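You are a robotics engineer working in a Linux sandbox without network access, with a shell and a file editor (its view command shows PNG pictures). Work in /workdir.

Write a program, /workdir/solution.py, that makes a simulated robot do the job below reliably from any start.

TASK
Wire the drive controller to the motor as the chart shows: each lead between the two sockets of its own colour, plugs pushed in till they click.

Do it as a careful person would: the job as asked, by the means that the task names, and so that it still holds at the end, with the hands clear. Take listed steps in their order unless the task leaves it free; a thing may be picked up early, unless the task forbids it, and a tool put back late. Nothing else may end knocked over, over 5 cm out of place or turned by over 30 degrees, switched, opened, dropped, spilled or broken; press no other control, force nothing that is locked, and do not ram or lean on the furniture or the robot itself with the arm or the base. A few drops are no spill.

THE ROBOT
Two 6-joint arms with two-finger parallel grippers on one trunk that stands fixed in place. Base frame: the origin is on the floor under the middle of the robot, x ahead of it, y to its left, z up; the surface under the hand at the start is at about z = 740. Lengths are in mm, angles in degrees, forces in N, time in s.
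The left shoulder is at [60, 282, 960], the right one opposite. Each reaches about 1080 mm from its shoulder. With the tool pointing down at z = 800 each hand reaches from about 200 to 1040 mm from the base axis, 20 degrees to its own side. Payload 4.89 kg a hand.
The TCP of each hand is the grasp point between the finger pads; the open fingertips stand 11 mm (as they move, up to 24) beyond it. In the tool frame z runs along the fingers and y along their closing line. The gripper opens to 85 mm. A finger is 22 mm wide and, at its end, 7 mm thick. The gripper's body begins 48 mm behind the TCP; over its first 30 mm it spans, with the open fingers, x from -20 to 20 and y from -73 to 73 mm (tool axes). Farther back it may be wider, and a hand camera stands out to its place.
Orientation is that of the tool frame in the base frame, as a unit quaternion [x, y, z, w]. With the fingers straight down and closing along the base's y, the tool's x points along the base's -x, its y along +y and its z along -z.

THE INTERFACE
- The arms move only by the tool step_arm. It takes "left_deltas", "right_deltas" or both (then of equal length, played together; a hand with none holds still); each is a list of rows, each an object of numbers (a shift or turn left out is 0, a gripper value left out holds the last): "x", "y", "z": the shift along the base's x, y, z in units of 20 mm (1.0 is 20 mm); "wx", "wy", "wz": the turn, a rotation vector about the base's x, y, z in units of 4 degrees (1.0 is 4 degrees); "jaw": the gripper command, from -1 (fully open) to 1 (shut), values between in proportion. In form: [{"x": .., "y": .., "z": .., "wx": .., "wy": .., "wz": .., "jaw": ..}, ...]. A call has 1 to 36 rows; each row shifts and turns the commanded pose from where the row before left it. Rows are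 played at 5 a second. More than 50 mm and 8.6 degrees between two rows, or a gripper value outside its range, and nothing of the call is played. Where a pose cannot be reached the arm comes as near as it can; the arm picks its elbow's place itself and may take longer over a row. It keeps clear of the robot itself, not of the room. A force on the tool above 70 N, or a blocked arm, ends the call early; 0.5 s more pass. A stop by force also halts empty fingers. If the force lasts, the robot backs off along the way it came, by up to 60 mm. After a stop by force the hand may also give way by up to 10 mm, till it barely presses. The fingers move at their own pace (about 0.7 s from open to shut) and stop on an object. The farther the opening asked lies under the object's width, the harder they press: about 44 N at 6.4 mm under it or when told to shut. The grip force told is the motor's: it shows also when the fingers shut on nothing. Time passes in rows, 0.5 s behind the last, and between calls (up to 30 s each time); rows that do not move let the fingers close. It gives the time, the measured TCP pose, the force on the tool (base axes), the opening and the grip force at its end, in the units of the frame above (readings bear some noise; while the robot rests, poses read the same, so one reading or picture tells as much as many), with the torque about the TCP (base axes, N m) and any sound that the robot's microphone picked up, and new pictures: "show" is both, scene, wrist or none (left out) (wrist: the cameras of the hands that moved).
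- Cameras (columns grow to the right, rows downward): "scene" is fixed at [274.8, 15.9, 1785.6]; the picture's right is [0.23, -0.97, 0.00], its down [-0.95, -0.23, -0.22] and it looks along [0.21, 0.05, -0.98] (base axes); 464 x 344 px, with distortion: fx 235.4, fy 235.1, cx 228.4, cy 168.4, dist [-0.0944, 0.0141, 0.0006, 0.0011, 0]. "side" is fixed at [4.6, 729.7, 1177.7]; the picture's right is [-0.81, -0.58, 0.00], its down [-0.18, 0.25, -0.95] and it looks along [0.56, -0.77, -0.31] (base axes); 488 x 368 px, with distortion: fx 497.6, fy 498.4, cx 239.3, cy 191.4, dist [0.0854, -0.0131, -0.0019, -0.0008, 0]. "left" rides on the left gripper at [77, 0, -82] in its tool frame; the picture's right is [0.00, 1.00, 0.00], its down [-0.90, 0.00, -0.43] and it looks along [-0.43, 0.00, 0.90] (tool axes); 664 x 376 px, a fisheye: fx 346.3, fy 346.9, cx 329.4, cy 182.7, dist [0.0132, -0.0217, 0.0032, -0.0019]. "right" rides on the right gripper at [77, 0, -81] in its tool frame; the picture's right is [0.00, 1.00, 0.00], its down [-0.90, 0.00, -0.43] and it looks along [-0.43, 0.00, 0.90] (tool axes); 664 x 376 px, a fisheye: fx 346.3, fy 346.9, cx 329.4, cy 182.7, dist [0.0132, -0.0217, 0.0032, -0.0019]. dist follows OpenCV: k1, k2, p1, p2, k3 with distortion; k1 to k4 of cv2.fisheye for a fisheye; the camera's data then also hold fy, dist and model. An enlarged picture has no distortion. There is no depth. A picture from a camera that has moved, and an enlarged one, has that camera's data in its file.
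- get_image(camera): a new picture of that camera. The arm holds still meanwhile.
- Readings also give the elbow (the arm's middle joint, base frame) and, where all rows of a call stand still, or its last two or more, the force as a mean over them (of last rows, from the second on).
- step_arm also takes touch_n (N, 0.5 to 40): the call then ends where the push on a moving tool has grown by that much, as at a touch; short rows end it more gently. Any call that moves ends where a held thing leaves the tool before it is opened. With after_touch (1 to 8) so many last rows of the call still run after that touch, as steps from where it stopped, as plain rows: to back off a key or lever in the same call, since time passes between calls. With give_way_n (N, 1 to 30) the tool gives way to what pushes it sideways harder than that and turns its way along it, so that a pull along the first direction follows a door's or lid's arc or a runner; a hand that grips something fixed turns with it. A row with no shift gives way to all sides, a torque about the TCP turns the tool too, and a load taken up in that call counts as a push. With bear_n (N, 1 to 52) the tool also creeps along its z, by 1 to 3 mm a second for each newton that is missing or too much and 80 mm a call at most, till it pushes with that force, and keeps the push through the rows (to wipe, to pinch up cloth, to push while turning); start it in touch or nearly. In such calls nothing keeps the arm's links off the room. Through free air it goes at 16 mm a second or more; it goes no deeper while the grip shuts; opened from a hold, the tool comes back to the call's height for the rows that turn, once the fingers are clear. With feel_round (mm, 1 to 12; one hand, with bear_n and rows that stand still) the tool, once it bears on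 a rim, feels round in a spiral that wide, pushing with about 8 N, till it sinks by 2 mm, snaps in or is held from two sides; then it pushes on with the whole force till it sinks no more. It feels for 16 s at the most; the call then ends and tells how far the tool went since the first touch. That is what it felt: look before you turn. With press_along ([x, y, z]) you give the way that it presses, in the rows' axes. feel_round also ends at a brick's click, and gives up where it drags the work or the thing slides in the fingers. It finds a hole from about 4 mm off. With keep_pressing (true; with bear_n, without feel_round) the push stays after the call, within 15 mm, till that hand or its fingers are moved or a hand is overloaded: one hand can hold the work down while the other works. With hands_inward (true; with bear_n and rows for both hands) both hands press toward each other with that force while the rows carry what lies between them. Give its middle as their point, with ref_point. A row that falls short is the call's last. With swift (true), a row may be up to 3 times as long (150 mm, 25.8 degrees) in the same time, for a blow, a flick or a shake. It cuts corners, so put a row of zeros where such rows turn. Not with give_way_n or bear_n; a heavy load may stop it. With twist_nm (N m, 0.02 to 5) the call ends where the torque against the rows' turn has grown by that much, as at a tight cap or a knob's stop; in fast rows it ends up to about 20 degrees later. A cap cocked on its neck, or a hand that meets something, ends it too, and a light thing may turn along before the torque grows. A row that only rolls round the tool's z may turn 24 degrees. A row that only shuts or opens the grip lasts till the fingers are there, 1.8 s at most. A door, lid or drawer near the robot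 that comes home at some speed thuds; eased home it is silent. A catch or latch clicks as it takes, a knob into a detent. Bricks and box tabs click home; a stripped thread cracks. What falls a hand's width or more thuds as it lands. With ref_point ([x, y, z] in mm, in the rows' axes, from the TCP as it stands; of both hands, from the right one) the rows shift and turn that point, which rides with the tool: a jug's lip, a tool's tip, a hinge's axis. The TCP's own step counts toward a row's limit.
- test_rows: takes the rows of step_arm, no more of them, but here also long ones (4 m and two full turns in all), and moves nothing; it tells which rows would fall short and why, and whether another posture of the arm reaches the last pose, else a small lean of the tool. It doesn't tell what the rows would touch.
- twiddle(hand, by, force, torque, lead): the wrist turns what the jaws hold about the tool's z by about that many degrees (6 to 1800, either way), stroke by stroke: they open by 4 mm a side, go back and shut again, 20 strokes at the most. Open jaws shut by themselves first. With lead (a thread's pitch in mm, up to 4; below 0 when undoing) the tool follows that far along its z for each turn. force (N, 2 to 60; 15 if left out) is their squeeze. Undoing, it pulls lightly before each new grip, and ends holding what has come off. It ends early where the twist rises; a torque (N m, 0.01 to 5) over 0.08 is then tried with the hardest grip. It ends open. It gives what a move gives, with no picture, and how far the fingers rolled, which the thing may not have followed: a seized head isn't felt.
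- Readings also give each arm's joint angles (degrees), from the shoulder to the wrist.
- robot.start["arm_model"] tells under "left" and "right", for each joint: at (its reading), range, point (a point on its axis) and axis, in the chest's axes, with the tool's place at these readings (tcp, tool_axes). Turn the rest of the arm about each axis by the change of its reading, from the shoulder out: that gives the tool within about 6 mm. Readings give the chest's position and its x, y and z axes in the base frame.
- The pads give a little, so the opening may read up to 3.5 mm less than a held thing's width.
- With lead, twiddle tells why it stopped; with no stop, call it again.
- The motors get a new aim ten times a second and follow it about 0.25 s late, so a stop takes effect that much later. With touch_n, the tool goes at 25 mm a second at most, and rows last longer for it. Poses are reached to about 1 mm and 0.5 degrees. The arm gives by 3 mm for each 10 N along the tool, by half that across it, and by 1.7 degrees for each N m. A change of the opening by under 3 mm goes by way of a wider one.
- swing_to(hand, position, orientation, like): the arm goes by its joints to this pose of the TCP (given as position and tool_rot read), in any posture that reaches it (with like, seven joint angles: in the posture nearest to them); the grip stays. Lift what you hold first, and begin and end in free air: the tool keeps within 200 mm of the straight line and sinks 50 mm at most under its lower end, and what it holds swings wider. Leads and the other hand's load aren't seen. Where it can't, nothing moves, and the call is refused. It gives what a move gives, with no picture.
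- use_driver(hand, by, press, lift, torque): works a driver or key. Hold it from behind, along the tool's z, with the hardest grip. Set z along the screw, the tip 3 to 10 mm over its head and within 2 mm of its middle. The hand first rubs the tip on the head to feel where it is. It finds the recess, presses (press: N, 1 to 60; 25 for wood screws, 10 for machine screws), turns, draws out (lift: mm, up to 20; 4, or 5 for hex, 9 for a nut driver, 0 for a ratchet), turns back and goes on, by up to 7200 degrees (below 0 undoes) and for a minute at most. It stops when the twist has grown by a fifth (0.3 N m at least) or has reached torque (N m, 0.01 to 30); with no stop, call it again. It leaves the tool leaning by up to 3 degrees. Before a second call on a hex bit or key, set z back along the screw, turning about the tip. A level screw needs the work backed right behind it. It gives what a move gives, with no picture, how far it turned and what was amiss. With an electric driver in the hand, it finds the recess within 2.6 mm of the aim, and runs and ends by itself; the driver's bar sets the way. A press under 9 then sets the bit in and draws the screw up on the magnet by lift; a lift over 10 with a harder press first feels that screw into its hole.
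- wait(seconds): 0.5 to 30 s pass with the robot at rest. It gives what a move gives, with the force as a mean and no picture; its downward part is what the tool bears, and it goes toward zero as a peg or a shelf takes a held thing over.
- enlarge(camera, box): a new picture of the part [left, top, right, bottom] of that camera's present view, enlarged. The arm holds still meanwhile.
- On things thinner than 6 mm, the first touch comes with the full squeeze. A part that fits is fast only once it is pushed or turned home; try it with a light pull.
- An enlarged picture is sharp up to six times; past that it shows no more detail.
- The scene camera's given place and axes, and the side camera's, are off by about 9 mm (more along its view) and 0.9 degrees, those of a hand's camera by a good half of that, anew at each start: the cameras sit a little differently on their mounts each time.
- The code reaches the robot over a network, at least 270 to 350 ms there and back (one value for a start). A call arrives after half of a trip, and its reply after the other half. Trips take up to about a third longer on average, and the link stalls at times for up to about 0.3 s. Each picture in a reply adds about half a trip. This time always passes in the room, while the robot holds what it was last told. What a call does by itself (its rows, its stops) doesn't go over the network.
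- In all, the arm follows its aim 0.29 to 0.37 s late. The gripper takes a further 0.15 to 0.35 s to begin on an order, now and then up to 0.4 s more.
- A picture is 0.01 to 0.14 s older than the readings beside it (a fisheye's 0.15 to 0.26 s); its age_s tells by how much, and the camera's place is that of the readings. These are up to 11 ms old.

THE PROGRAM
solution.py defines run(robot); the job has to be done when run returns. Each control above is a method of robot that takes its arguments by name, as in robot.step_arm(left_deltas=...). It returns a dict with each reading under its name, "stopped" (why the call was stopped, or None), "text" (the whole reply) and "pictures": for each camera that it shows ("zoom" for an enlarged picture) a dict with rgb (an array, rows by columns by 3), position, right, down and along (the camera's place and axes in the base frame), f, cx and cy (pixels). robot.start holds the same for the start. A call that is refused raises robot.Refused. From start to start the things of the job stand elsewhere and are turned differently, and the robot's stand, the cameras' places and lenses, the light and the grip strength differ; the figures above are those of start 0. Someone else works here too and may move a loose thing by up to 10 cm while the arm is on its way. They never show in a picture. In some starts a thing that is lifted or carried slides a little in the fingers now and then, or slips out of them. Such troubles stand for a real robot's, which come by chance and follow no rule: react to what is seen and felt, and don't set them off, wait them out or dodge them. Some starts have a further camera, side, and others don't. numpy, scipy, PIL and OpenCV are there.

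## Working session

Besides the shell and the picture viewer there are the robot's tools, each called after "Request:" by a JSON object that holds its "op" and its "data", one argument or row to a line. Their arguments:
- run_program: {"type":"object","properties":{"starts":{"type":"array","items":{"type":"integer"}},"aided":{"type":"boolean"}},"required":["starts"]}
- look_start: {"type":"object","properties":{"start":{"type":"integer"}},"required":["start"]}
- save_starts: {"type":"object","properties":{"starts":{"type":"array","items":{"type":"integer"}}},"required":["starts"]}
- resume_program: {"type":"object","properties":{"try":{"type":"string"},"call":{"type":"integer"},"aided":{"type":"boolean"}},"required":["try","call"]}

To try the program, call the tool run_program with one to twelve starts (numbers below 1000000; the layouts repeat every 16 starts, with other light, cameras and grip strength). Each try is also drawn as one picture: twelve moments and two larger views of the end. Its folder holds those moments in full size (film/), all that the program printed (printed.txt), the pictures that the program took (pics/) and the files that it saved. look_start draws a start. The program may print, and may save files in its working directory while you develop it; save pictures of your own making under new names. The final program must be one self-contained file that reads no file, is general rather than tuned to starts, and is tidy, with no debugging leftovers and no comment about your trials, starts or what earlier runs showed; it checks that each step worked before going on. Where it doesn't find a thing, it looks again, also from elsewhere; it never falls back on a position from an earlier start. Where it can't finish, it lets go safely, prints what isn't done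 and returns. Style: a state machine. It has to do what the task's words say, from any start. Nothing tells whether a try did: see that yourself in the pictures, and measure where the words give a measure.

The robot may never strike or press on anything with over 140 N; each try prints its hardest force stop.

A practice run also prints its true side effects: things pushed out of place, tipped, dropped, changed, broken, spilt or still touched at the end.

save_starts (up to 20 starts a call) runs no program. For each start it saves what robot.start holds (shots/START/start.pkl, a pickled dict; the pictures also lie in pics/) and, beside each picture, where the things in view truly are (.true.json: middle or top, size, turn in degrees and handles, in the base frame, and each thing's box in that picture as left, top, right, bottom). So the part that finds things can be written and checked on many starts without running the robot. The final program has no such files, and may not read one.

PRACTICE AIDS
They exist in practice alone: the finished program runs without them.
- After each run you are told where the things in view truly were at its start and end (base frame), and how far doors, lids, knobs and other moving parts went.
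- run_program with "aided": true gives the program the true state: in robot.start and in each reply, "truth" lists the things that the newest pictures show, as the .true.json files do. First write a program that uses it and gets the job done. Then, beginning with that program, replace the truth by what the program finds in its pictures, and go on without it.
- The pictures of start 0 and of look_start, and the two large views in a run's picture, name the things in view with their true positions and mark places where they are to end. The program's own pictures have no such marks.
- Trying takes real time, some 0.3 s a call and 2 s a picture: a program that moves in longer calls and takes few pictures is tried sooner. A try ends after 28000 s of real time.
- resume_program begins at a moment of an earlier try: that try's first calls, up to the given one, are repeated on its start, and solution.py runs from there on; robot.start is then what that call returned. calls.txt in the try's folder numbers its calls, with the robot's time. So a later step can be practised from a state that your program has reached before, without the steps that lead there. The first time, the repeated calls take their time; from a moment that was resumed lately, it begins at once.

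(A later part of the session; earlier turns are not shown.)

View /tmp/m.png

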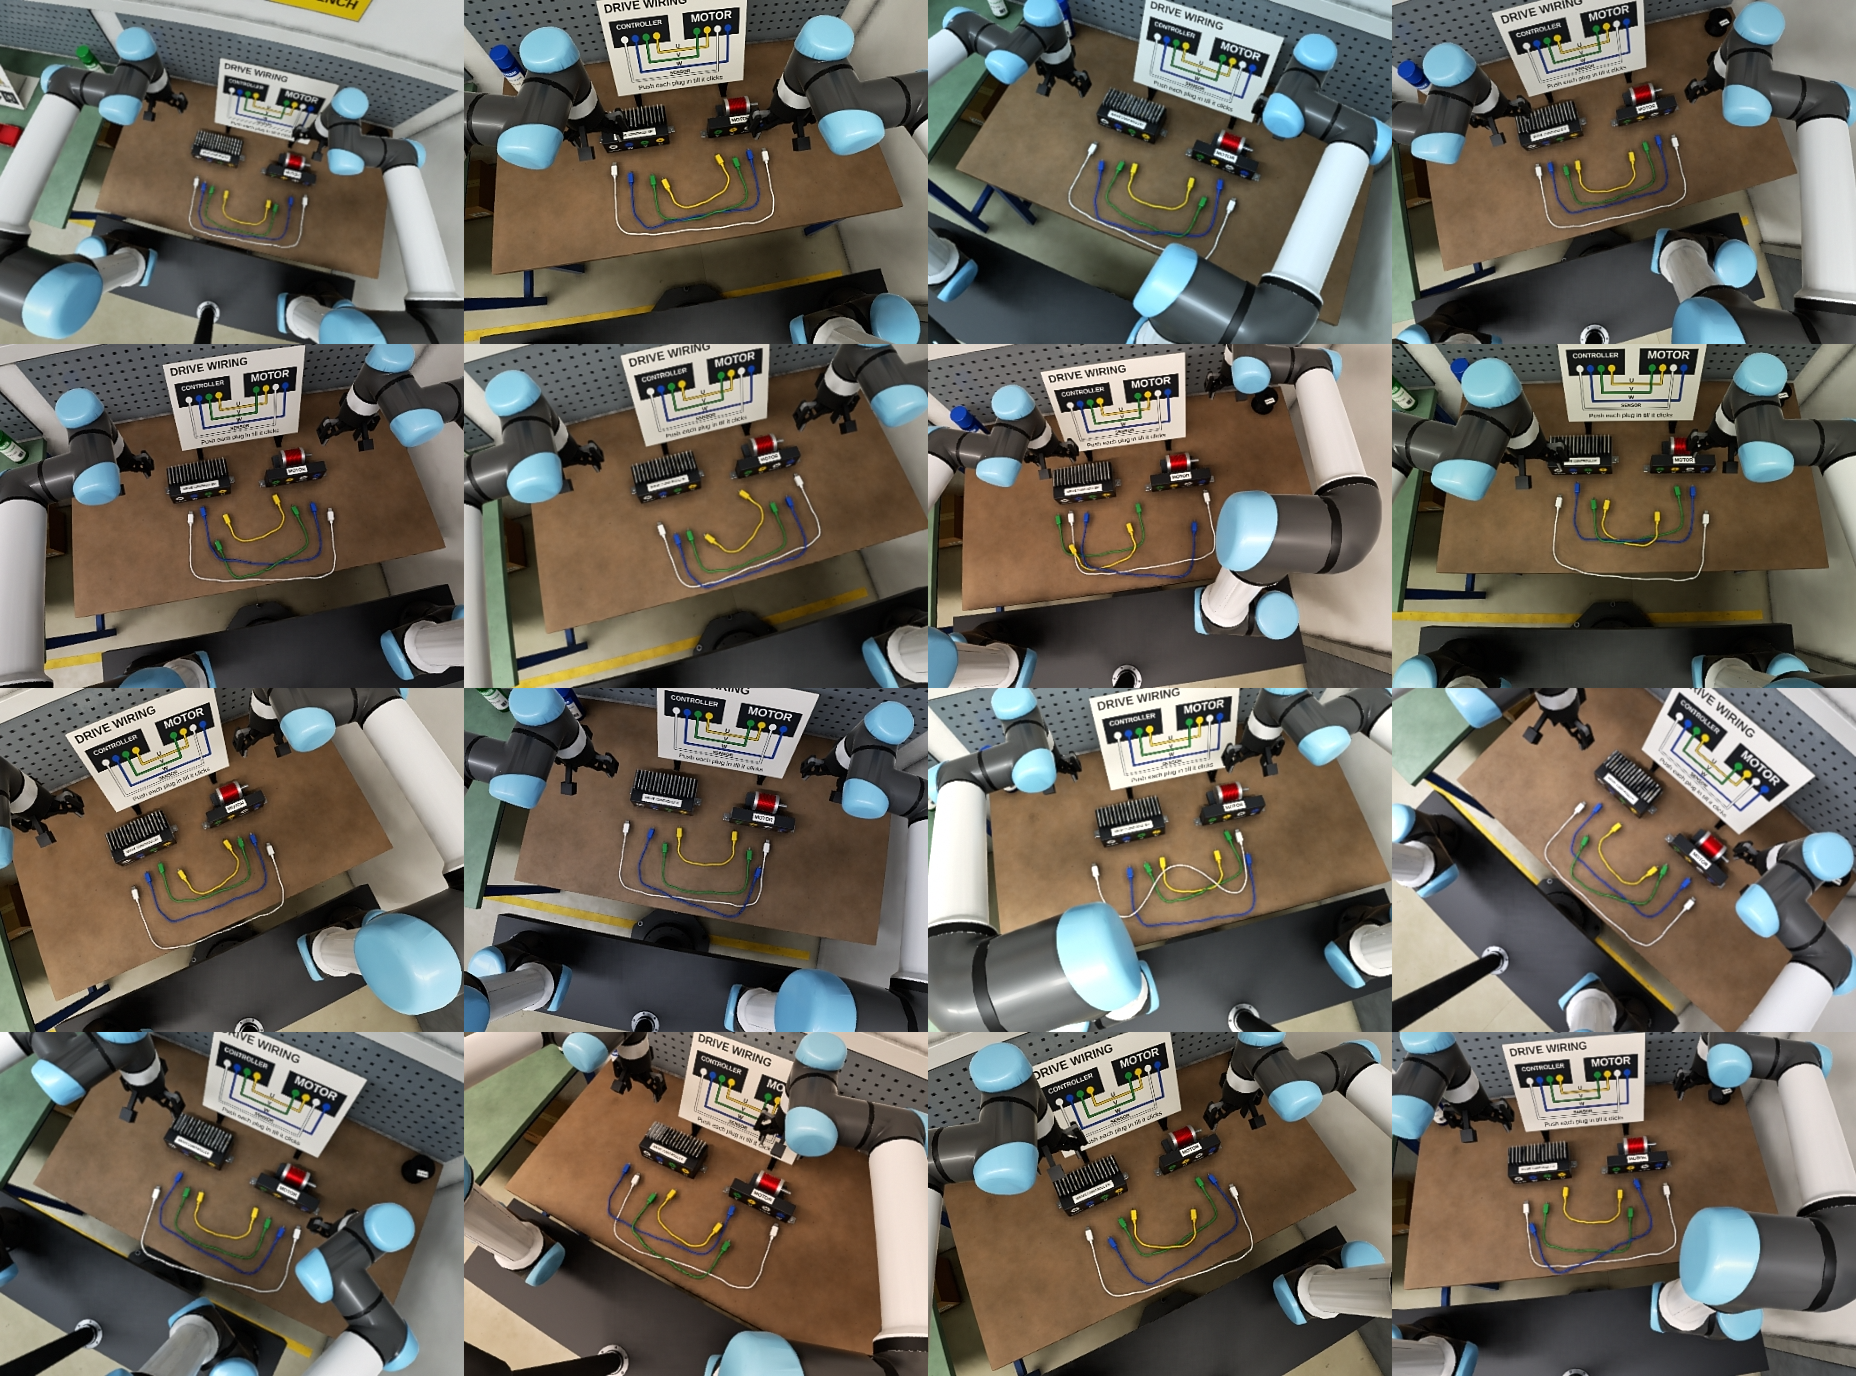

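View /tmp/m2.png

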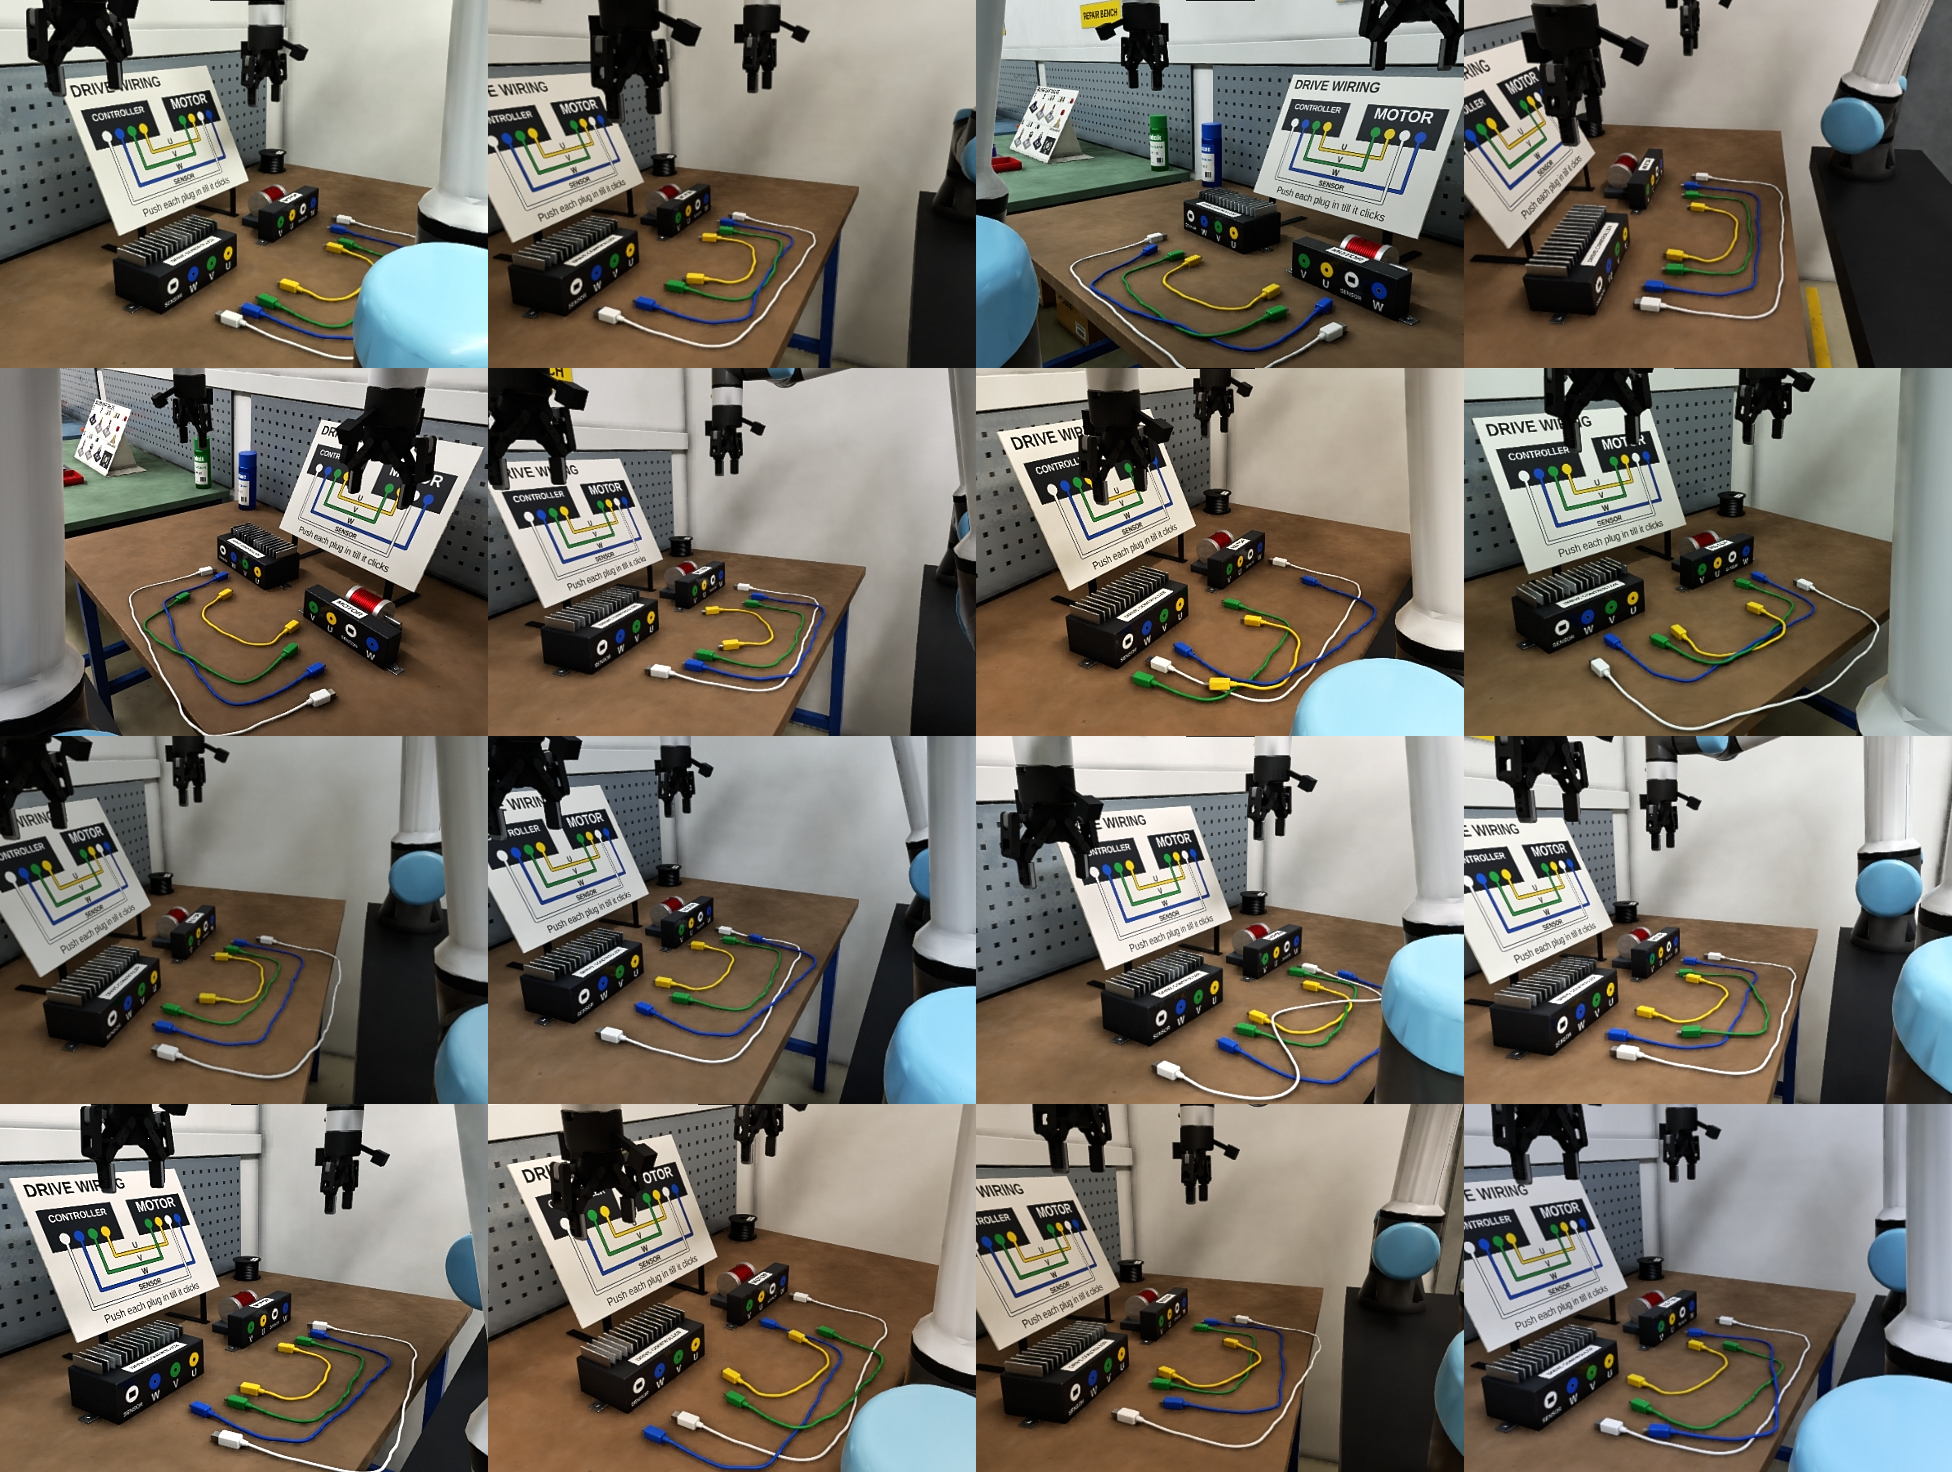

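```bash
cd /workdir; python3 -c "
import json,pickle
for i in range(16):
    names={}
    print('---',i)
    d=pickle.load(open(f'shots/{i}/start.pkl','rb'))
    print(d['left_position'],d['right_position'],d['chest position'],d['pictures']['scene']['position'],d['pictures']['scene']['f'],d['pictures']['scene']['rgb'].shape, d['pictures']['left']['f'], d['pictures']['left']['rgb'].shape,list(d['pictures']))
    print(d['arm_model']['left']['point'][:2])
    seen=set()
    for c in ['scene','side','left','right']:
      t=json.load(open(f'shots/{i}/pics/000_{c}.true.json'))
      for th in t['things']:
        k=(th['name'],tuple(th['centre']))
        if k in seen: continue
        seen.add(k)
        if 'lead' in th['name']: continue
        print('  ',th['name'],th['centre'],th.get('size'),th.get('yaw'),th.get('tilt'),th.get('foot_top_z'))
"
```

```text
--- 0
[574.7, 285.9, 1105.4] [600.5, -197.6, 1029.0] [0.1, -0.1, 960.1] [ 274.8   15.9 1785.6] 235.4 (344, 464, 3) 346.3 (376, 664, 3) ['scene', 'right', 'left', 'side']
[[60.0, 420.0, 0.0], [60.1, 282.0, 0.0]]
   yellow plug [388.0, 46.0, 748.0] [16.0, 16.0, 52.0] -89.0 90 [740.0, 756.0]
   yellow plug [391.0, -144.0, 748.0] [16.0, 16.0, 52.0] -89.0 90 [740.0, 756.0]
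   green plug [391.0, 111.0, 748.0] [16.0, 16.0, 52.0] -92.0 90 [740.0, 756.0]
   green plug [381.0, -178.0, 748.0] [16.0, 16.0, 52.0] -91.0 90 [740.0, 756.0]
   blue plug [397.0, 150.0, 748.0] [16.0, 16.0, 52.0] -86.0 90 [740.0, 756.0]
   blue plug [428.0, -239.0, 748.0] [16.0, 16.0, 52.0] -86.0 90 [740.0, 756.0]
   white plug [411.0, 188.0, 748.0] [18.0, 16.0, 55.0] -86.0 90 [740.0, 756.0]
   white plug [443.0, -301.0, 748.0] [18.0, 16.0, 55.0] -86.0 90 [740.0, 756.0]
   aerosol can [830.0, 520.0, 837.0] [64.0, 64.0, 195.0] -104.0 0 [740.0, 935.0]
--- 1
[543.9, 135.4, 1067.5] [498.1, -256.8, 1074.5] [-0.0, -0.1, 959.9] [ 2.010e+02 -8.000e-01  1.712e+03] 317.6 (344, 464, 3) 346.3 (376, 664, 3) ['scene', 'right', 'left', 'side']
[[60.0, 420.0, 0.0], [20.5, 287.8, 0.0]]
   yellow plug [525.0, 7.0, 748.0] [16.0, 16.0, 52.0] -73.0 90 [740.0, 756.0]
   yellow plug [581.0, -175.0, 748.0] [16.0, 16.0, 52.0] -73.0 90 [740.0, 756.0]
   green plug [544.0, 45.0, 748.0] [16.0, 16.0, 52.0] -88.0 90 [740.0, 756.0]
   green plug [563.0, -226.0, 748.0] [16.0, 16.0, 52.0] -82.0 90 [740.0, 756.0]
   blue plug [563.0, 114.0, 748.0] [16.0, 16.0, 52.0] -92.0 90 [740.0, 756.0]
   blue plug [582.0, -276.0, 748.0] [16.0, 16.0, 52.0] -88.0 90 [740.0, 756.0]
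   white plug [598.0, 163.0, 748.0] [18.0, 16.0, 55.0] -93.0 90 [740.0, 756.0]
   white plug [571.0, -326.0, 748.0] [18.0, 16.0, 55.0] -93.0 90 [740.0, 756.0]
--- 2
[577.8, 188.6, 1076.3] [650.7, -357.7, 1120.2] [0.0, 0.1, 959.8] [  70.6 -277.1 2016.9] 427.1 (344, 464, 3) 346.3 (376, 664, 3) ['scene', 'right', 'left', 'side']
[[60.0, 420.0, 0.0], [35.0, 284.3, 0.0]]
   yellow plug [556.0, 1.0, 748.0] [16.0, 16.0, 52.0] -83.0 90 [740.0, 756.0]
   yellow plug [580.0, -188.0, 748.0] [16.0, 16.0, 52.0] -83.0 90 [740.0, 756.0]
   green plug [546.0, 45.0, 748.0] [16.0, 16.0, 52.0] -92.0 90 [740.0, 756.0]
   green plug [533.0, -245.0, 748.0] [16.0, 16.0, 52.0] -94.0 90 [740.0, 756.0]
   blue plug [523.0, 104.0, 748.0] [16.0, 16.0, 52.0] -72.0 90 [740.0, 756.0]
   blue plug [609.0, -275.0, 748.0] [16.0, 16.0, 52.0] -79.0 90 [740.0, 756.0]
   white plug [571.0, 158.0, 748.0] [18.0, 16.0, 55.0] -92.0 90 [740.0, 756.0]
   white plug [558.0, -332.0, 748.0] [18.0, 16.0, 55.0] -92.0 90 [740.0, 756.0]
--- 3
[558.8, 42.4, 1048.3] [484.5, -469.7, 1068.8] [-0.1, 0.0, 960.0] [ 235.6 -167.4 1746.5] 295.1 (344, 464, 3) 346.3 (376, 664, 3) ['scene', 'right', 'left', 'side']
[[60.0, 420.0, 0.0], [2.2, 294.7, 0.0]]
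   yellow plug [465.0, -81.0, 748.0] [16.0, 16.0, 52.0] -96.0 90 [740.0, 756.0]
   yellow plug [445.0, -270.0, 748.0] [16.0, 16.0, 52.0] -96.0 90 [740.0, 756.0]
   green plug [457.0, -37.0, 748.0] [16.0, 16.0, 52.0] -88.0 90 [740.0, 756.0]
   green plug [467.0, -327.0, 748.0] [16.0, 16.0, 52.0] -88.0 90 [740.0, 756.0]
   blue plug [483.0, 13.0, 748.0] [16.0, 16.0, 52.0] -91.0 90 [740.0, 756.0]
   blue plug [478.0, -377.0, 748.0] [16.0, 16.0, 52.0] -91.0 90 [740.0, 756.0]
   white plug [482.0, 57.0, 748.0] [18.0, 16.0, 55.0] -93.0 90 [740.0, 756.0]
   white plug [457.0, -432.0, 748.0] [18.0, 16.0, 55.0] -93.0 90 [740.0, 756.0]
--- 4
[590.8, 346.3, 1048.4] [593.8, -214.1, 1063.1] [-0.1, -0.2, 960.0] [ 224.9  145.5 1734.9] 298.4 (344, 464, 3) 346.3 (376, 664, 3) ['scene', 'right', 'left', 'side']
[[60.0, 420.0, 0.0], [75.9, 282.9, 0.0]]
   yellow plug [523.0, 107.0, 748.0] [16.0, 16.0, 52.0] -78.0 90 [740.0, 756.0]
   yellow plug [563.0, -79.0, 748.0] [16.0, 16.0, 52.0] -78.0 90 [740.0, 756.0]
   green plug [435.0, 151.0, 748.0] [16.0, 16.0, 52.0] -77.0 90 [740.0, 756.0]
   green plug [509.0, -134.0, 748.0] [16.0, 16.0, 52.0] -77.0 90 [740.0, 756.0]
   blue plug [563.0, 184.0, 748.0] [16.0, 16.0, 52.0] -87.0 90 [740.0, 756.0]
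   blue plug [509.0, -201.0, 748.0] [16.0, 16.0, 52.0] -91.0 90 [740.0, 756.0]
   white plug [548.0, 230.0, 748.0] [18.0, 16.0, 55.0] -99.0 90 [740.0, 756.0]
   white plug [469.0, -253.0, 748.0] [18.0, 16.0, 55.0] -99.0 90 [740.0, 756.0]
--- 5
[649.7, 328.4, 1079.2] [635.8, -264.4, 1063.2] [0.1, -0.1, 960.1] [ 276.8  135.6 1741.2] 314.1 (344, 464, 3) 346.3 (376, 664, 3) ['scene', 'right', 'left', 'side']
[[60.0, 420.0, 0.0], [70.0, 282.4, 0.0]]
   yellow plug [489.0, 45.0, 748.0] [16.0, 16.0, 52.0] -53.0 90 [740.0, 756.0]
   yellow plug [604.0, -106.0, 748.0] [16.0, 16.0, 52.0] -53.0 90 [740.0, 756.0]
   green plug [514.0, 104.0, 748.0] [16.0, 16.0, 52.0] -86.0 90 [740.0, 756.0]
   green plug [535.0, -185.0, 748.0] [16.0, 16.0, 52.0] -86.0 90 [740.0, 756.0]
   blue plug [514.0, 146.0, 748.0] [16.0, 16.0, 52.0] -86.0 90 [740.0, 756.0]
   blue plug [540.0, -243.0, 748.0] [16.0, 16.0, 52.0] -86.0 90 [740.0, 756.0]
   white plug [558.0, 188.0, 748.0] [18.0, 16.0, 55.0] -84.0 90 [740.0, 756.0]
   white plug [605.0, -300.0, 748.0] [18.0, 16.0, 55.0] -85.0 90 [740.0, 756.0]
--- 6
[550.9, 102.5, 1019.5] [689.0, -410.6, 1033.6] [0.1, -0.1, 959.9] [ 139.  -137.9 1813. ] 311.2 (344, 464, 3) 346.3 (376, 664, 3) ['scene', 'right', 'left', 'side']
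[[60.0, 420.0, 0.0], [13.6, 290.0, 0.0]]
   yellow plug [343.0, 144.0, 754.0] [16.0, 16.0, 52.0] -66.0 86 [743.0, 766.0]
   yellow plug [392.0, -61.0, 749.0] [16.0, 16.0, 52.0] -79.0 87 [740.0, 758.0]
   green plug [456.0, 189.0, 748.0] [16.0, 16.0, 52.0] -84.0 90 [740.0, 756.0]
   green plug [459.0, -99.0, 748.0] [16.0, 16.0, 52.0] -86.0 90 [740.0, 756.0]
   blue plug [450.0, 89.0, 748.0] [16.0, 16.0, 52.0] -102.0 90 [740.0, 756.0]
   blue plug [365.0, -284.0, 748.0] [16.0, 16.0, 52.0] -100.0 90 [740.0, 756.0]
   white plug [458.0, 143.0, 748.0] [18.0, 16.0, 55.0] -89.0 90 [740.0, 756.0]
   white plug [467.0, -346.0, 748.0] [18.0, 16.0, 55.0] -89.0 90 [740.0, 756.0]
   wire reel [820.0, -640.0, 770.0] [90.0, 90.0, 60.0] -76.0 0 [740.0, 800.0]
--- 7
[545.7, 129.0, 1100.0] [588.9, -275.8, 1058.6] [-0.1, 0.0, 960.0] [ 273.6  -56.7 1729.2] 310.5 (344, 464, 3) 346.3 (376, 664, 3) ['scene', 'right', 'left', 'side']
[[60.0, 420.0, 0.0], [19.1, 288.2, 0.0]]
   yellow plug [552.0, -6.0, 748.0] [16.0, 16.0, 52.0] -103.0 90 [740.0, 756.0]
   yellow plug [509.0, -172.0, 749.0] [16.0, 16.0, 52.0] -93.0 87 [740.0, 758.0]
   green plug [554.0, 37.0, 748.0] [16.0, 16.0, 52.0] -85.0 90 [740.0, 756.0]
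   green plug [598.0, -243.0, 748.0] [16.0, 16.0, 52.0] -81.0 90 [740.0, 756.0]
   blue plug [613.0, 94.0, 748.0] [16.0, 16.0, 52.0] -92.0 90 [740.0, 756.0]
   blue plug [596.0, -296.0, 748.0] [16.0, 16.0, 52.0] -93.0 90 [740.0, 756.0]
   white plug [565.0, 154.0, 748.0] [18.0, 16.0, 55.0] -97.0 90 [740.0, 756.0]
   white plug [501.0, -332.0, 748.0] [18.0, 16.0, 55.0] -97.0 90 [740.0, 756.0]
--- 8
[621.4, 186.9, 1102.5] [609.6, -327.3, 1091.8] [0.0, -0.0, 959.8] [ 275.2  -76.1 1749.3] 288.1 (344, 464, 3) 346.3 (376, 664, 3) ['scene', 'right', 'left', 'side']
[[60.0, 420.0, 0.0], [36.4, 284.0, 0.0]]
   yellow plug [452.0, 1.0, 748.0] [16.0, 16.0, 52.0] -79.0 90 [740.0, 756.0]
   yellow plug [487.0, -185.0, 748.0] [16.0, 16.0, 52.0] -79.0 90 [740.0, 756.0]
   green plug [503.0, 58.0, 748.0] [16.0, 16.0, 52.0] -96.0 90 [740.0, 756.0]
   green plug [474.0, -230.0, 748.0] [16.0, 16.0, 52.0] -96.0 90 [740.0, 756.0]
   blue plug [491.0, 113.0, 748.0] [16.0, 16.0, 52.0] -93.0 90 [740.0, 756.0]
   blue plug [467.0, -276.0, 748.0] [16.0, 16.0, 52.0] -93.0 90 [740.0, 756.0]
   white plug [457.0, 174.0, 748.0] [18.0, 16.0, 55.0] -96.0 90 [740.0, 756.0]
   white plug [408.0, -314.0, 748.0] [18.0, 16.0, 55.0] -96.0 90 [740.0, 756.0]
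--- 9
[609.8, 221.1, 1077.8] [709.5, -353.5, 1031.3] [-0.2, -0.1, 960.0] [ 374.2  -69.1 1774.8] 300.5 (344, 464, 3) 346.3 (376, 664, 3) ['scene', 'right', 'left', 'side']
[[60.0, 420.0, 0.0], [44.0, 282.9, 0.0]]
   yellow plug [548.0, 7.0, 748.0] [16.0, 16.0, 52.0] -83.0 90 [740.0, 756.0]
   yellow plug [570.0, -181.0, 748.0] [16.0, 16.0, 52.0] -83.0 90 [740.0, 756.0]
   green plug [487.0, 47.0, 748.0] [16.0, 16.0, 52.0] -85.0 90 [740.0, 756.0]
   green plug [515.0, -242.0, 748.0] [16.0, 16.0, 52.0] -84.0 90 [740.0, 756.0]
   blue plug [528.0, 105.0, 748.0] [16.0, 16.0, 52.0] -100.0 90 [740.0, 756.0]
   blue plug [460.0, -280.0, 748.0] [16.0, 16.0, 52.0] -100.0 90 [740.0, 756.0]
   white plug [533.0, 192.0, 748.0] [18.0, 16.0, 55.0] -88.0 90 [740.0, 756.0]
   white plug [552.0, -297.0, 748.0] [18.0, 16.0, 55.0] -90.0 90 [740.0, 756.0]
   wire reel [920.0, -640.0, 770.0] [90.0, 90.0, 60.0] -76.0 0 [740.0, 800.0]
--- 10
[624.7, 348.5, 1017.1] [543.3, -138.1, 1042.8] [0.0, -0.1, 960.0] [ 146.7  190.5 1755.8] 317.4 (344, 464, 3) 346.3 (376, 664, 3) ['scene', 'right', 'left', 'side']
[[60.0, 420.0, 0.0], [75.3, 282.9, 0.0]]
   yellow plug [418.0, 107.0, 748.0] [16.0, 16.0, 52.0] -97.0 90 [740.0, 756.0]
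   yellow plug [400.0, -73.0, 749.0] [16.0, 16.0, 52.0] -92.0 87 [739.0, 759.0]
   green plug [411.0, 158.0, 748.0] [16.0, 16.0, 52.0] -79.0 90 [740.0, 756.0]
   green plug [459.0, -127.0, 748.0] [16.0, 16.0, 52.0] -81.0 90 [740.0, 756.0]
   blue plug [408.0, 218.0, 748.0] [16.0, 16.0, 52.0] -96.0 90 [740.0, 756.0]
   blue plug [366.0, -170.0, 748.0] [16.0, 16.0, 52.0] -96.0 90 [740.0, 756.0]
   white plug [441.0, 326.0, 748.0] [18.0, 16.0, 55.0] -89.0 90 [740.0, 756.0]
   white plug [448.0, -164.0, 748.0] [18.0, 16.0, 55.0] -89.0 90 [740.0, 756.0]
   aerosol can [830.0, 570.0, 837.0] [64.0, 64.0, 195.0] -104.0 0 [740.0, 935.0]
--- 11
[526.6, 192.3, 1104.5] [598.1, -340.9, 1026.4] [0.1, 0.0, 960.2] [ 339.6 -134.6 1762.1] 302.9 (344, 464, 3) 346.3 (376, 664, 3) ['scene', 'right', 'left', 'side']
[[60.0, 420.0, 0.0], [33.5, 284.6, 0.0]]
   yellow plug [489.0, 13.0, 748.0] [16.0, 16.0, 52.0] -98.0 90 [740.0, 756.0]
   yellow plug [461.0, -175.0, 748.0] [16.0, 16.0, 52.0] -98.0 90 [740.0, 756.0]
   green plug [383.0, 59.0, 749.0] [16.0, 16.0, 52.0] -74.0 87 [740.0, 758.0]
   green plug [489.0, -202.0, 748.0] [16.0, 16.0, 52.0] -72.0 90 [740.0, 756.0]
   blue plug [495.0, 106.0, 748.0] [16.0, 16.0, 52.0] -87.0 90 [740.0, 756.0]
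   blue plug [507.0, -284.0, 748.0] [16.0, 16.0, 52.0] -88.0 90 [740.0, 756.0]
   white plug [455.0, 151.0, 748.0] [18.0, 16.0, 55.0] -89.0 90 [740.0, 756.0]
   white plug [462.0, -339.0, 748.0] [18.0, 16.0, 55.0] -89.0 90 [740.0, 756.0]
--- 12
[559.9, 26.0, 1095.5] [468.4, -486.1, 1014.6] [-0.1, 0.1, 960.0] [ 318.8 -282.8 1748.4] 307.1 (344, 464, 3) 346.3 (376, 664, 3) ['scene', 'right', 'left', 'side']
[[60.0, 420.0, 0.0], [-0.7, 296.1, 0.0]]
   yellow plug [453.0, -107.0, 748.0] [16.0, 16.0, 52.0] -80.0 90 [740.0, 756.0]
   yellow plug [486.0, -294.0, 748.0] [16.0, 16.0, 52.0] -80.0 90 [740.0, 756.0]
   green plug [446.0, -58.0, 748.0] [16.0, 16.0, 52.0] -85.0 90 [740.0, 756.0]
   green plug [472.0, -347.0, 748.0] [16.0, 16.0, 52.0] -85.0 90 [740.0, 756.0]
   blue plug [483.0, -9.0, 748.0] [16.0, 16.0, 52.0] -93.0 90 [740.0, 756.0]
   blue plug [464.0, -398.0, 748.0] [16.0, 16.0, 52.0] -93.0 90 [740.0, 756.0]
   white plug [399.0, 34.0, 748.0] [18.0, 16.0, 55.0] -80.0 90 [740.0, 756.0]
   white plug [485.0, -449.0, 748.0] [18.0, 16.0, 55.0] -80.0 90 [740.0, 756.0]
--- 13
[556.4, 250.8, 1043.2] [540.3, -149.3, 1079.8] [0.0, -0.0, 960.1] [  95.3 -153.7 1702.3] 320.6 (344, 464, 3) 346.3 (376, 664, 3) ['scene', 'right', 'left', 'side']
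[[60.0, 420.0, 0.0], [50.4, 282.3, 0.0]]
   yellow plug [430.0, 113.0, 748.0] [16.0, 16.0, 52.0] -100.0 90 [740.0, 756.0]
   yellow plug [396.0, -74.0, 748.0] [16.0, 16.0, 52.0] -100.0 90 [740.0, 756.0]
   green plug [388.0, 163.0, 748.0] [16.0, 16.0, 52.0] -95.0 90 [740.0, 756.0]
   green plug [353.0, -123.0, 748.0] [16.0, 16.0, 52.0] -95.0 90 [740.0, 756.0]
   blue plug [443.0, 301.0, 748.0] [16.0, 16.0, 52.0] -86.0 90 [740.0, 756.0]
   blue plug [469.0, -89.0, 748.0] [16.0, 16.0, 52.0] -86.0 90 [740.0, 756.0]
   white plug [422.0, 249.0, 748.0] [18.0, 16.0, 55.0] -84.0 90 [740.0, 756.0]
   white plug [470.0, -239.0, 748.0] [18.0, 16.0, 55.0] -84.0 90 [740.0, 756.0]
--- 14
[547.8, 119.5, 1120.8] [516.4, -302.2, 1048.8] [-0.2, -0.1, 960.0] [ 192.3   72.  1727.3] 320.0 (344, 464, 3) 346.3 (376, 664, 3) ['scene', 'right', 'left', 'side']
[[60.0, 420.0, 0.0], [17.1, 288.8, 0.0]]
   yellow plug [479.0, -6.0, 748.0] [16.0, 16.0, 52.0] -110.0 90 [740.0, 756.0]
   yellow plug [398.0, -179.0, 749.0] [16.0, 16.0, 52.0] -112.0 87 [740.0, 758.0]
   green plug [471.0, 37.0, 748.0] [16.0, 16.0, 52.0] -86.0 90 [740.0, 756.0]
   green plug [489.0, -250.0, 748.0] [16.0, 16.0, 52.0] -87.0 90 [740.0, 756.0]
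   blue plug [426.0, 92.0, 748.0] [16.0, 16.0, 52.0] -82.0 90 [740.0, 756.0]
   blue plug [480.0, -295.0, 748.0] [16.0, 16.0, 52.0] -82.0 90 [740.0, 756.0]
   white plug [481.0, 147.0, 748.0] [18.0, 16.0, 55.0] -98.0 90 [740.0, 756.0]
   white plug [412.0, -338.0, 748.0] [18.0, 16.0, 55.0] -98.0 90 [740.0, 756.0]
--- 15
[545.7, 128.4, 1120.5] [622.3, -409.3, 1083.3] [-0.0, 0.1, 960.0] [ 115.8 -132.4 1738.3] 308.9 (344, 464, 3) 346.3 (376, 664, 3) ['scene', 'right', 'left', 'side']
[[60.0, 420.0, 0.0], [19.0, 288.2, 0.0]]
   yellow plug [512.0, -1.0, 748.0] [16.0, 16.0, 52.0] -99.0 90 [740.0, 756.0]
   yellow plug [482.0, -189.0, 748.0] [16.0, 16.0, 52.0] -99.0 90 [740.0, 756.0]
   green plug [457.0, 69.0, 748.0] [16.0, 16.0, 52.0] -99.0 90 [740.0, 756.0]
   green plug [412.0, -216.0, 748.0] [16.0, 16.0, 52.0] -97.0 90 [740.0, 756.0]
   blue plug [393.0, 116.0, 748.0] [16.0, 16.0, 52.0] -72.0 90 [740.0, 756.0]
   blue plug [515.0, -253.0, 748.0] [16.0, 16.0, 52.0] -75.0 90 [740.0, 756.0]
   white plug [467.0, 137.0, 748.0] [18.0, 16.0, 55.0] -88.0 90 [740.0, 756.0]
   white plug [481.0, -352.0, 748.0] [18.0, 16.0, 55.0] -88.0 90 [740.0, 756.0]
```

```bash
mkdir -p /workdir/dev; cd /workdir; cat > dev/common.py <<'EOF'
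import numpy as np, pickle
from scipy.spatial.transform import Rotation as Rot
DOWN=Rot.from_quat([0,1,0,0])
def ori(yaw=0,tilt=0):
    return Rot.from_euler('z',yaw,degrees=True)*Rot.from_euler('y',-tilt,degrees=True)*DOWN
class R:
    def __init__(s,robot):
        s.r=robot; s.last=robot.start; s.log=[]
    def pose(s,h):
        return np.array(s.last[h+'_position']),Rot.from_quat(s.last[h+'_tool_rot'])
    def rows(s,h,p,q,n,jaw=None):
        p0,q0=s.pose(h)
        d=(np.array(p)-p0)/n/20; w=np.degrees((q*q0.inv()).as_rotvec())/n/4
        row=dict(x=d[0],y=d[1],z=d[2],wx=w[0],wy=w[1],wz=w[2])
        row={k:float(v) for k,v in row.items()}
        if jaw is not None: row['jaw']=jaw
        return [dict(row) for _ in range(n)]
    def go(s,goals,step=35,hold=2,jaw=None,**kw):
        n=1
        for h,(p,q) in goals.items():
            p0,q0=s.pose(h)
            n=max(n,int(np.ceil(np.linalg.norm(np.array(p)-p0)/step)),int(np.ceil(np.degrees((q*q0.inv()).magnitude())/6)))
        a={h+'_deltas':s.rows(h,p,q,n,jaw)+[{'x':0.0}]*hold for h,(p,q) in goals.items()}
        return s.call('step_arm',**a,**kw)
    def call(s,name,**kw):
        o=getattr(s.r,name)(**kw)
        if 'left_position' in o: s.last=o
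        s.log.append((name,kw,o))
        return o
    def save(s):
        pickle.dump(s.log,open('log.pkl','wb'))
EOF
cat dev/common.py > solution.py; cat >> solution.py <<'EOF'
def run(robot):
    r=R(robot)
    o=r.go({'left':([540,150,930],ori(0,0)),'right':([540,-220,930],ori(0,0))},show='both'); print(o['text']); print(o.keys())
    o=r.go({'left':([580,130,840],ori(0,20)),'right':([580,-220,840],ori(0,20))},show='both'); print(o['text'])
    for h in ('left','right'):
        o=r.call('enlarge',camera=h,box=[166,94,498,282]); print(o['text']); print({k:(v if k!='rgb' else v.shape) for k,v in o['pictures']['zoom'].items()})
    o=r.go({'left':([580,140,800],ori(0,0)),'right':([580,-250,800],ori(0,0))},show='both'); print(o['text'])
    o=r.call('enlarge',camera='scene',box=[130,80,330,240]); print(o['text']); print({k:(v if k!='rgb' else v.shape) for k,v in o['pictures']['zoom'].items()})
    o=r.call('enlarge',camera='side',box=[0,150,240,330])
    o=r.call('get_image',camera='left'); print(o.keys(), o['text'])
    r.save()
EOF
```

```text
(no output)
```

Request:
{"op": "run_program", "data": {
  "starts": [1],
  "aided": true
}}

```text
start 1: the program ran to its end; ended at 10 s after 8 calls; force stops 0; side effects: none; picture: runs/003_start1/film.png
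truly, at the start (base frame, mm): yellow lead middle [478.0, -107.0, 743.0]; yellow plug middle [525.0, 7.0, 748.0], turned -73.0 degrees; yellow plug middle [581.0, -175.0, 748.0], turned -73.0 degrees; green lead middle [443.0, -100.0, 744.0]; green plug middle [544.0, 45.0, 748.0], turned -88.0 degrees; green plug middle [563.0, -226.0, 748.0], turned -82.0 degrees; blue lead middle [440.0, -85.0, 744.0]; blue plug middle [563.0, 114.0, 748.0], turned -92.0 degrees; blue plug middle [582.0, -276.0, 748.0], turned -88.0 degrees; white lead middle [417.0, -72.0, 742.0]; white plug middle [598.0, 163.0, 748.0], turned -93.0 degrees; white plug middle [571.0, -326.0, 748.0], turned -93.0 degrees
truly, at the end (base frame, mm): yellow lead middle [478.0, -107.0, 743.0]; yellow plug middle [525.0, 7.0, 748.0], turned -73.0 degrees; yellow plug middle [581.0, -175.0, 748.0], turned -73.0 degrees; green lead middle [443.0, -100.0, 744.0]; green plug middle [544.0, 45.0, 748.0], turned -88.0 degrees; green plug middle [563.0, -226.0, 748.0], turned -82.0 degrees; blue lead middle [440.0, -85.0, 744.0]; blue plug middle [563.0, 114.0, 748.0], turned -92.0 degrees; blue plug middle [582.0, -276.0, 748.0], turned -88.0 degrees; white lead middle [417.0, -72.0, 742.0]; white plug middle [598.0, 163.0, 748.0], turned -93.0 degrees; white plug middle [571.0, -326.0, 748.0], turned -93.0 degrees
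6.1, 17.5]
left_elbow: [221.1, 357.8, 1349.3]
right_position: [581.7, -219.8, 841.1]
right_tool_rot: [0.0, 0.985, 0.0, 0.172]
right_ft_force: [-0.1, 0.1, 0.6]
right_mean force: [0.61, -0.08, 0.2]
right_torque: [0.04, 0.01, -0.04]
right_gripper_width: 85.4
right_grip_force: 0.0
right_joint angles: [8.4, 20.4, 0.0, 125.1, 165.1, 92.9, 7.9]
right_elbow: [206.0, -391.0, 1359.1]
left joints allow a turn about the tool's z of: [190.0, -150.0]
right joints allow a turn about the tool's z of: [160.0, -180.0]
chest position: [-0.0, -0.1, 959.9]
chest axes: [[1.0, 0.0, 0.0], [0.0, 1.0, 0.0], [0.0, 0.0, 1.0]]
1.79 times; it has an f, cx and cy of its own
{'position': array([480.6, 132.5, 893.4]), 'right': array([-8.e-04,  1.e+00, -3.e-04]), 'down': array([0.7023, 0.0008, 0.7119]), 'along': array([ 7.119e-01,  3.000e-04, -7.023e-01]), 'f': 620.8, 'cx': 325.8, 'cy': 320.6, 'age_s': 0.181, 'rgb': (664, 664, 3)}
1.79 times; it has an f, cx and cy of its own
{'position': array([ 481.9, -220.4,  891.1]), 'right': array([0.   , 1.   , 0.001]), 'down': array([ 7.034e-01, -7.000e-04,  7.108e-01]), 'along': array([ 7.108e-01,  7.000e-04, -7.034e-01]), 'f': 620.8, 'cx': 325.8, 'cy': 320.6, 'age_s': 0.239, 'rgb': (664, 664, 3)}
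time: 8.4
left_position: [580.0, 139.1, 799.7]
left_tool_rot: [0.0, 1.0, 0.002, 0.001]
left_ft_force: [-0.3, 0.2, -0.4]
left_mean force: [-0.19, 0.0, -0.37]
left_torque: [0.03, 0.0, -0.01]
left_gripper_width: 85.2
left_grip_force: 0.1
left_joint angles: [15.4, 29.5, 0.0, 107.8, 137.4, 90.2, 15.4]
left_elbow: [257.6, 355.6, 1327.4]
right_position: [580.0, -249.2, 800.6]
right_tool_rot: [0.0, 1.0, 0.001, 0.002]
right_ft_force: [0.7, -0.6, 0.8]
right_mean force: [0.32, 0.33, -0.39]
right_torque: [-0.03, -0.02, 0.0]
right_gripper_width: 85.4
right_grip_force: 0.0
right_joint angles: [4.0, 25.2, 0.0, 115.4, 140.8, 89.9, 4.0]
right_elbow: [238.8, -401.4, 1344.5]
left joints allow a turn about the tool's z of: [190.0, -160.0]
right joints allow a turn about the tool's z of: [170.0, -180.0]
chest position: [-0.0, -0.1, 959.9]
chest axes: [[1.0, 0.0, 0.0], [0.0, 1.0, 0.0], [0.0, 0.0, 1.0]]
2.14 times; it has an f, cx and cy of its own
{'position': array([ 2.010e+02, -8.000e-01,  1.712e+03]), 'right': array([-0.1579, -0.9874,  0.    ]), 'down': array([-0.9198,  0.1471, -0.3639]), 'along': array([ 0.3593, -0.0575, -0.9314]), 'f': 678.9, 'cx': 228.7, 'cy': 192.5, 'age_s': 0.035, 'rgb': (348, 464, 3)}
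dict_keys(['stopped', 'text', 'taken', 'truth', 'pictures']) taken
```

```bash
cd /workdir; ls -R runs/003_start1; head -c 2500 runs/003_start1/printed.txt; cat runs/003_start1/calls.txt | cut -c1-200
```

```text
runs/003_start1:
calls.txt
film
film.png
log.pkl
pics
printed.txt
solution.py

runs/003_start1/film:
00_0s.png
01_0s.png
02_2s.png
03_2s.png
04_2s.png
05_5s.png
06_5s.png
07_8s.png
08_8s.png
09_8s.png
10_10s.png
11_10s.png

runs/003_start1/pics:
000_left.json
000_left.png
000_right.json
000_right.png
000_scene.json
000_scene.png
000_side.json
000_side.png
001_left.json
001_left.png
001_right.json
001_right.png
001_scene.json
001_scene.png
002_left.json
002_left.png
002_right.json
002_right.png
002_scene.json
002_scene.png
003_zoom.json
003_zoom.png
004_zoom.json
004_zoom.png
005_left.json
005_left.png
005_right.json
005_right.png
005_scene.json
005_scene.png
006_zoom.json
006_zoom.png
007_zoom.json
007_zoom.png
008_left.json
008_left.png
time: 2.3
left_position: [539.8, 148.1, 928.0]
left_tool_rot: [0.0, 1.0, 0.0, 0.0]
left_ft_force: [0.7, 0.2, -0.9]
left_mean force: [0.39, -0.06, -0.63]
left_torque: [0.03, -0.04, -0.02]
left_gripper_width: 85.2
left_grip_force: 0.0
left_joint angles: [15.5, 13.5, 0.0, 107.7, 121.2, 90.0, 15.5]
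left_elbow: [153.7, 384.6, 1371.1]
right_position: [538.4, -220.5, 929.1]
right_tool_rot: [0.0, 1.0, 0.0, 0.0]
right_ft_force: [0.6, -0.4, 0.2]
right_mean force: [0.37, 0.09, -0.41]
right_torque: [0.0, -0.02, -0.02]
right_gripper_width: 85.4
right_grip_force: 0.1
right_joint angles: [7.7, 9.3, 0.0, 112.8, 122.1, 90.0, 7.7]
right_elbow: [127.2, -404.5, 1379.0]
left joints allow a turn about the tool's z of: [190.0, -160.0]
right joints allow a turn about the tool's z of: [160.0, -180.0]
chest position: [-0.0, -0.1, 959.9]
chest axes: [[1.0, 0.0, 0.0], [0.0, 1.0, 0.0], [0.0, 0.0, 1.0]]
dict_keys(['stopped', 'text', 'time', 'left_position', 'left_tool_rot', 'left_ft_force', 'left_mean force', 'left_torque', 'left_gripper_width', 'left_grip_force', 'left_joint angles', 'left_elbow', 'right_position', 'right_tool_rot', 'right_ft_force', 'right_mean force', 'right_torque', 'right_gripper_width', 'right_grip_force', 'right_joint angles', 'right_elbow', "left joints allow a turn about the tool's z of", "right joints allow a turn about the tool's z of", 'chest position', 'chest axes', 'truth', 'pictures'])
time: 4.9
left_position: [580.7, 132.5, 842.4]
left_tool_rot: [-0.001, 0.985, -0.001, 0.173]
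left_ft_force: [0.0, 0.6, 0.0]
left_mean force: [0.52, -0.43, 0.32]
left_torque: [-0.06, -0.01, 0.01]
left_gripper_width: 85.2
left_grip_force: 0.1
left_joint angles: [18.4, 24.0, 0.0, 118.4, 161.3, 96.1, 17.5]
left_elbow: [221.1, 357.8, 1349.3]
right_position: [581.7, -219.8, 841.1]
right_tool_rot: [0.0, 0.985, 0.0, 0.172]
right_ft_force: [-0.1, 0.1, 0.6]
right_mean force: [0.61, -0.08, 0.2]
right_torque: [0.04, 0.01, -0.04]
right_gripper_width: 85.4
right_grip_force: 0.0
right_joint angles: [8.4, 20.4, 0.0, 125.1, 165.1, 92.9, 7.9]
right_elbow: [206.0, -391.0, 1359.1]
left joints allow a turn about the tool's z of: [190.0, -150.0]
right joints allow a turn about the tool's z of: [160.0, -180.0]
chest position: [-0.0, -0.1, 959.9]
chest axes: [[1.0, 0.0, 0.0], [0.0, 1.0, 0.0], [0.0, 0.0, 1.0]]
1.79 times; it has an f, cx and cy of its own
{'position': array([480.6, 132.5, 893.4]), 'right': array([-8.e-04,  1.e+00, -3.e-04]), 'down': array([0.7023, 0.0008, 0.7119]), 'along': array(1 2.3 s step_arm
2 4.9 s step_arm
3 5.6 s enlarge
4 6.1 s enlarge
5 8.4 s step_arm
6 9.2 s enlarge
7 9.6 s enlarge
8 10.1 s get_image
```

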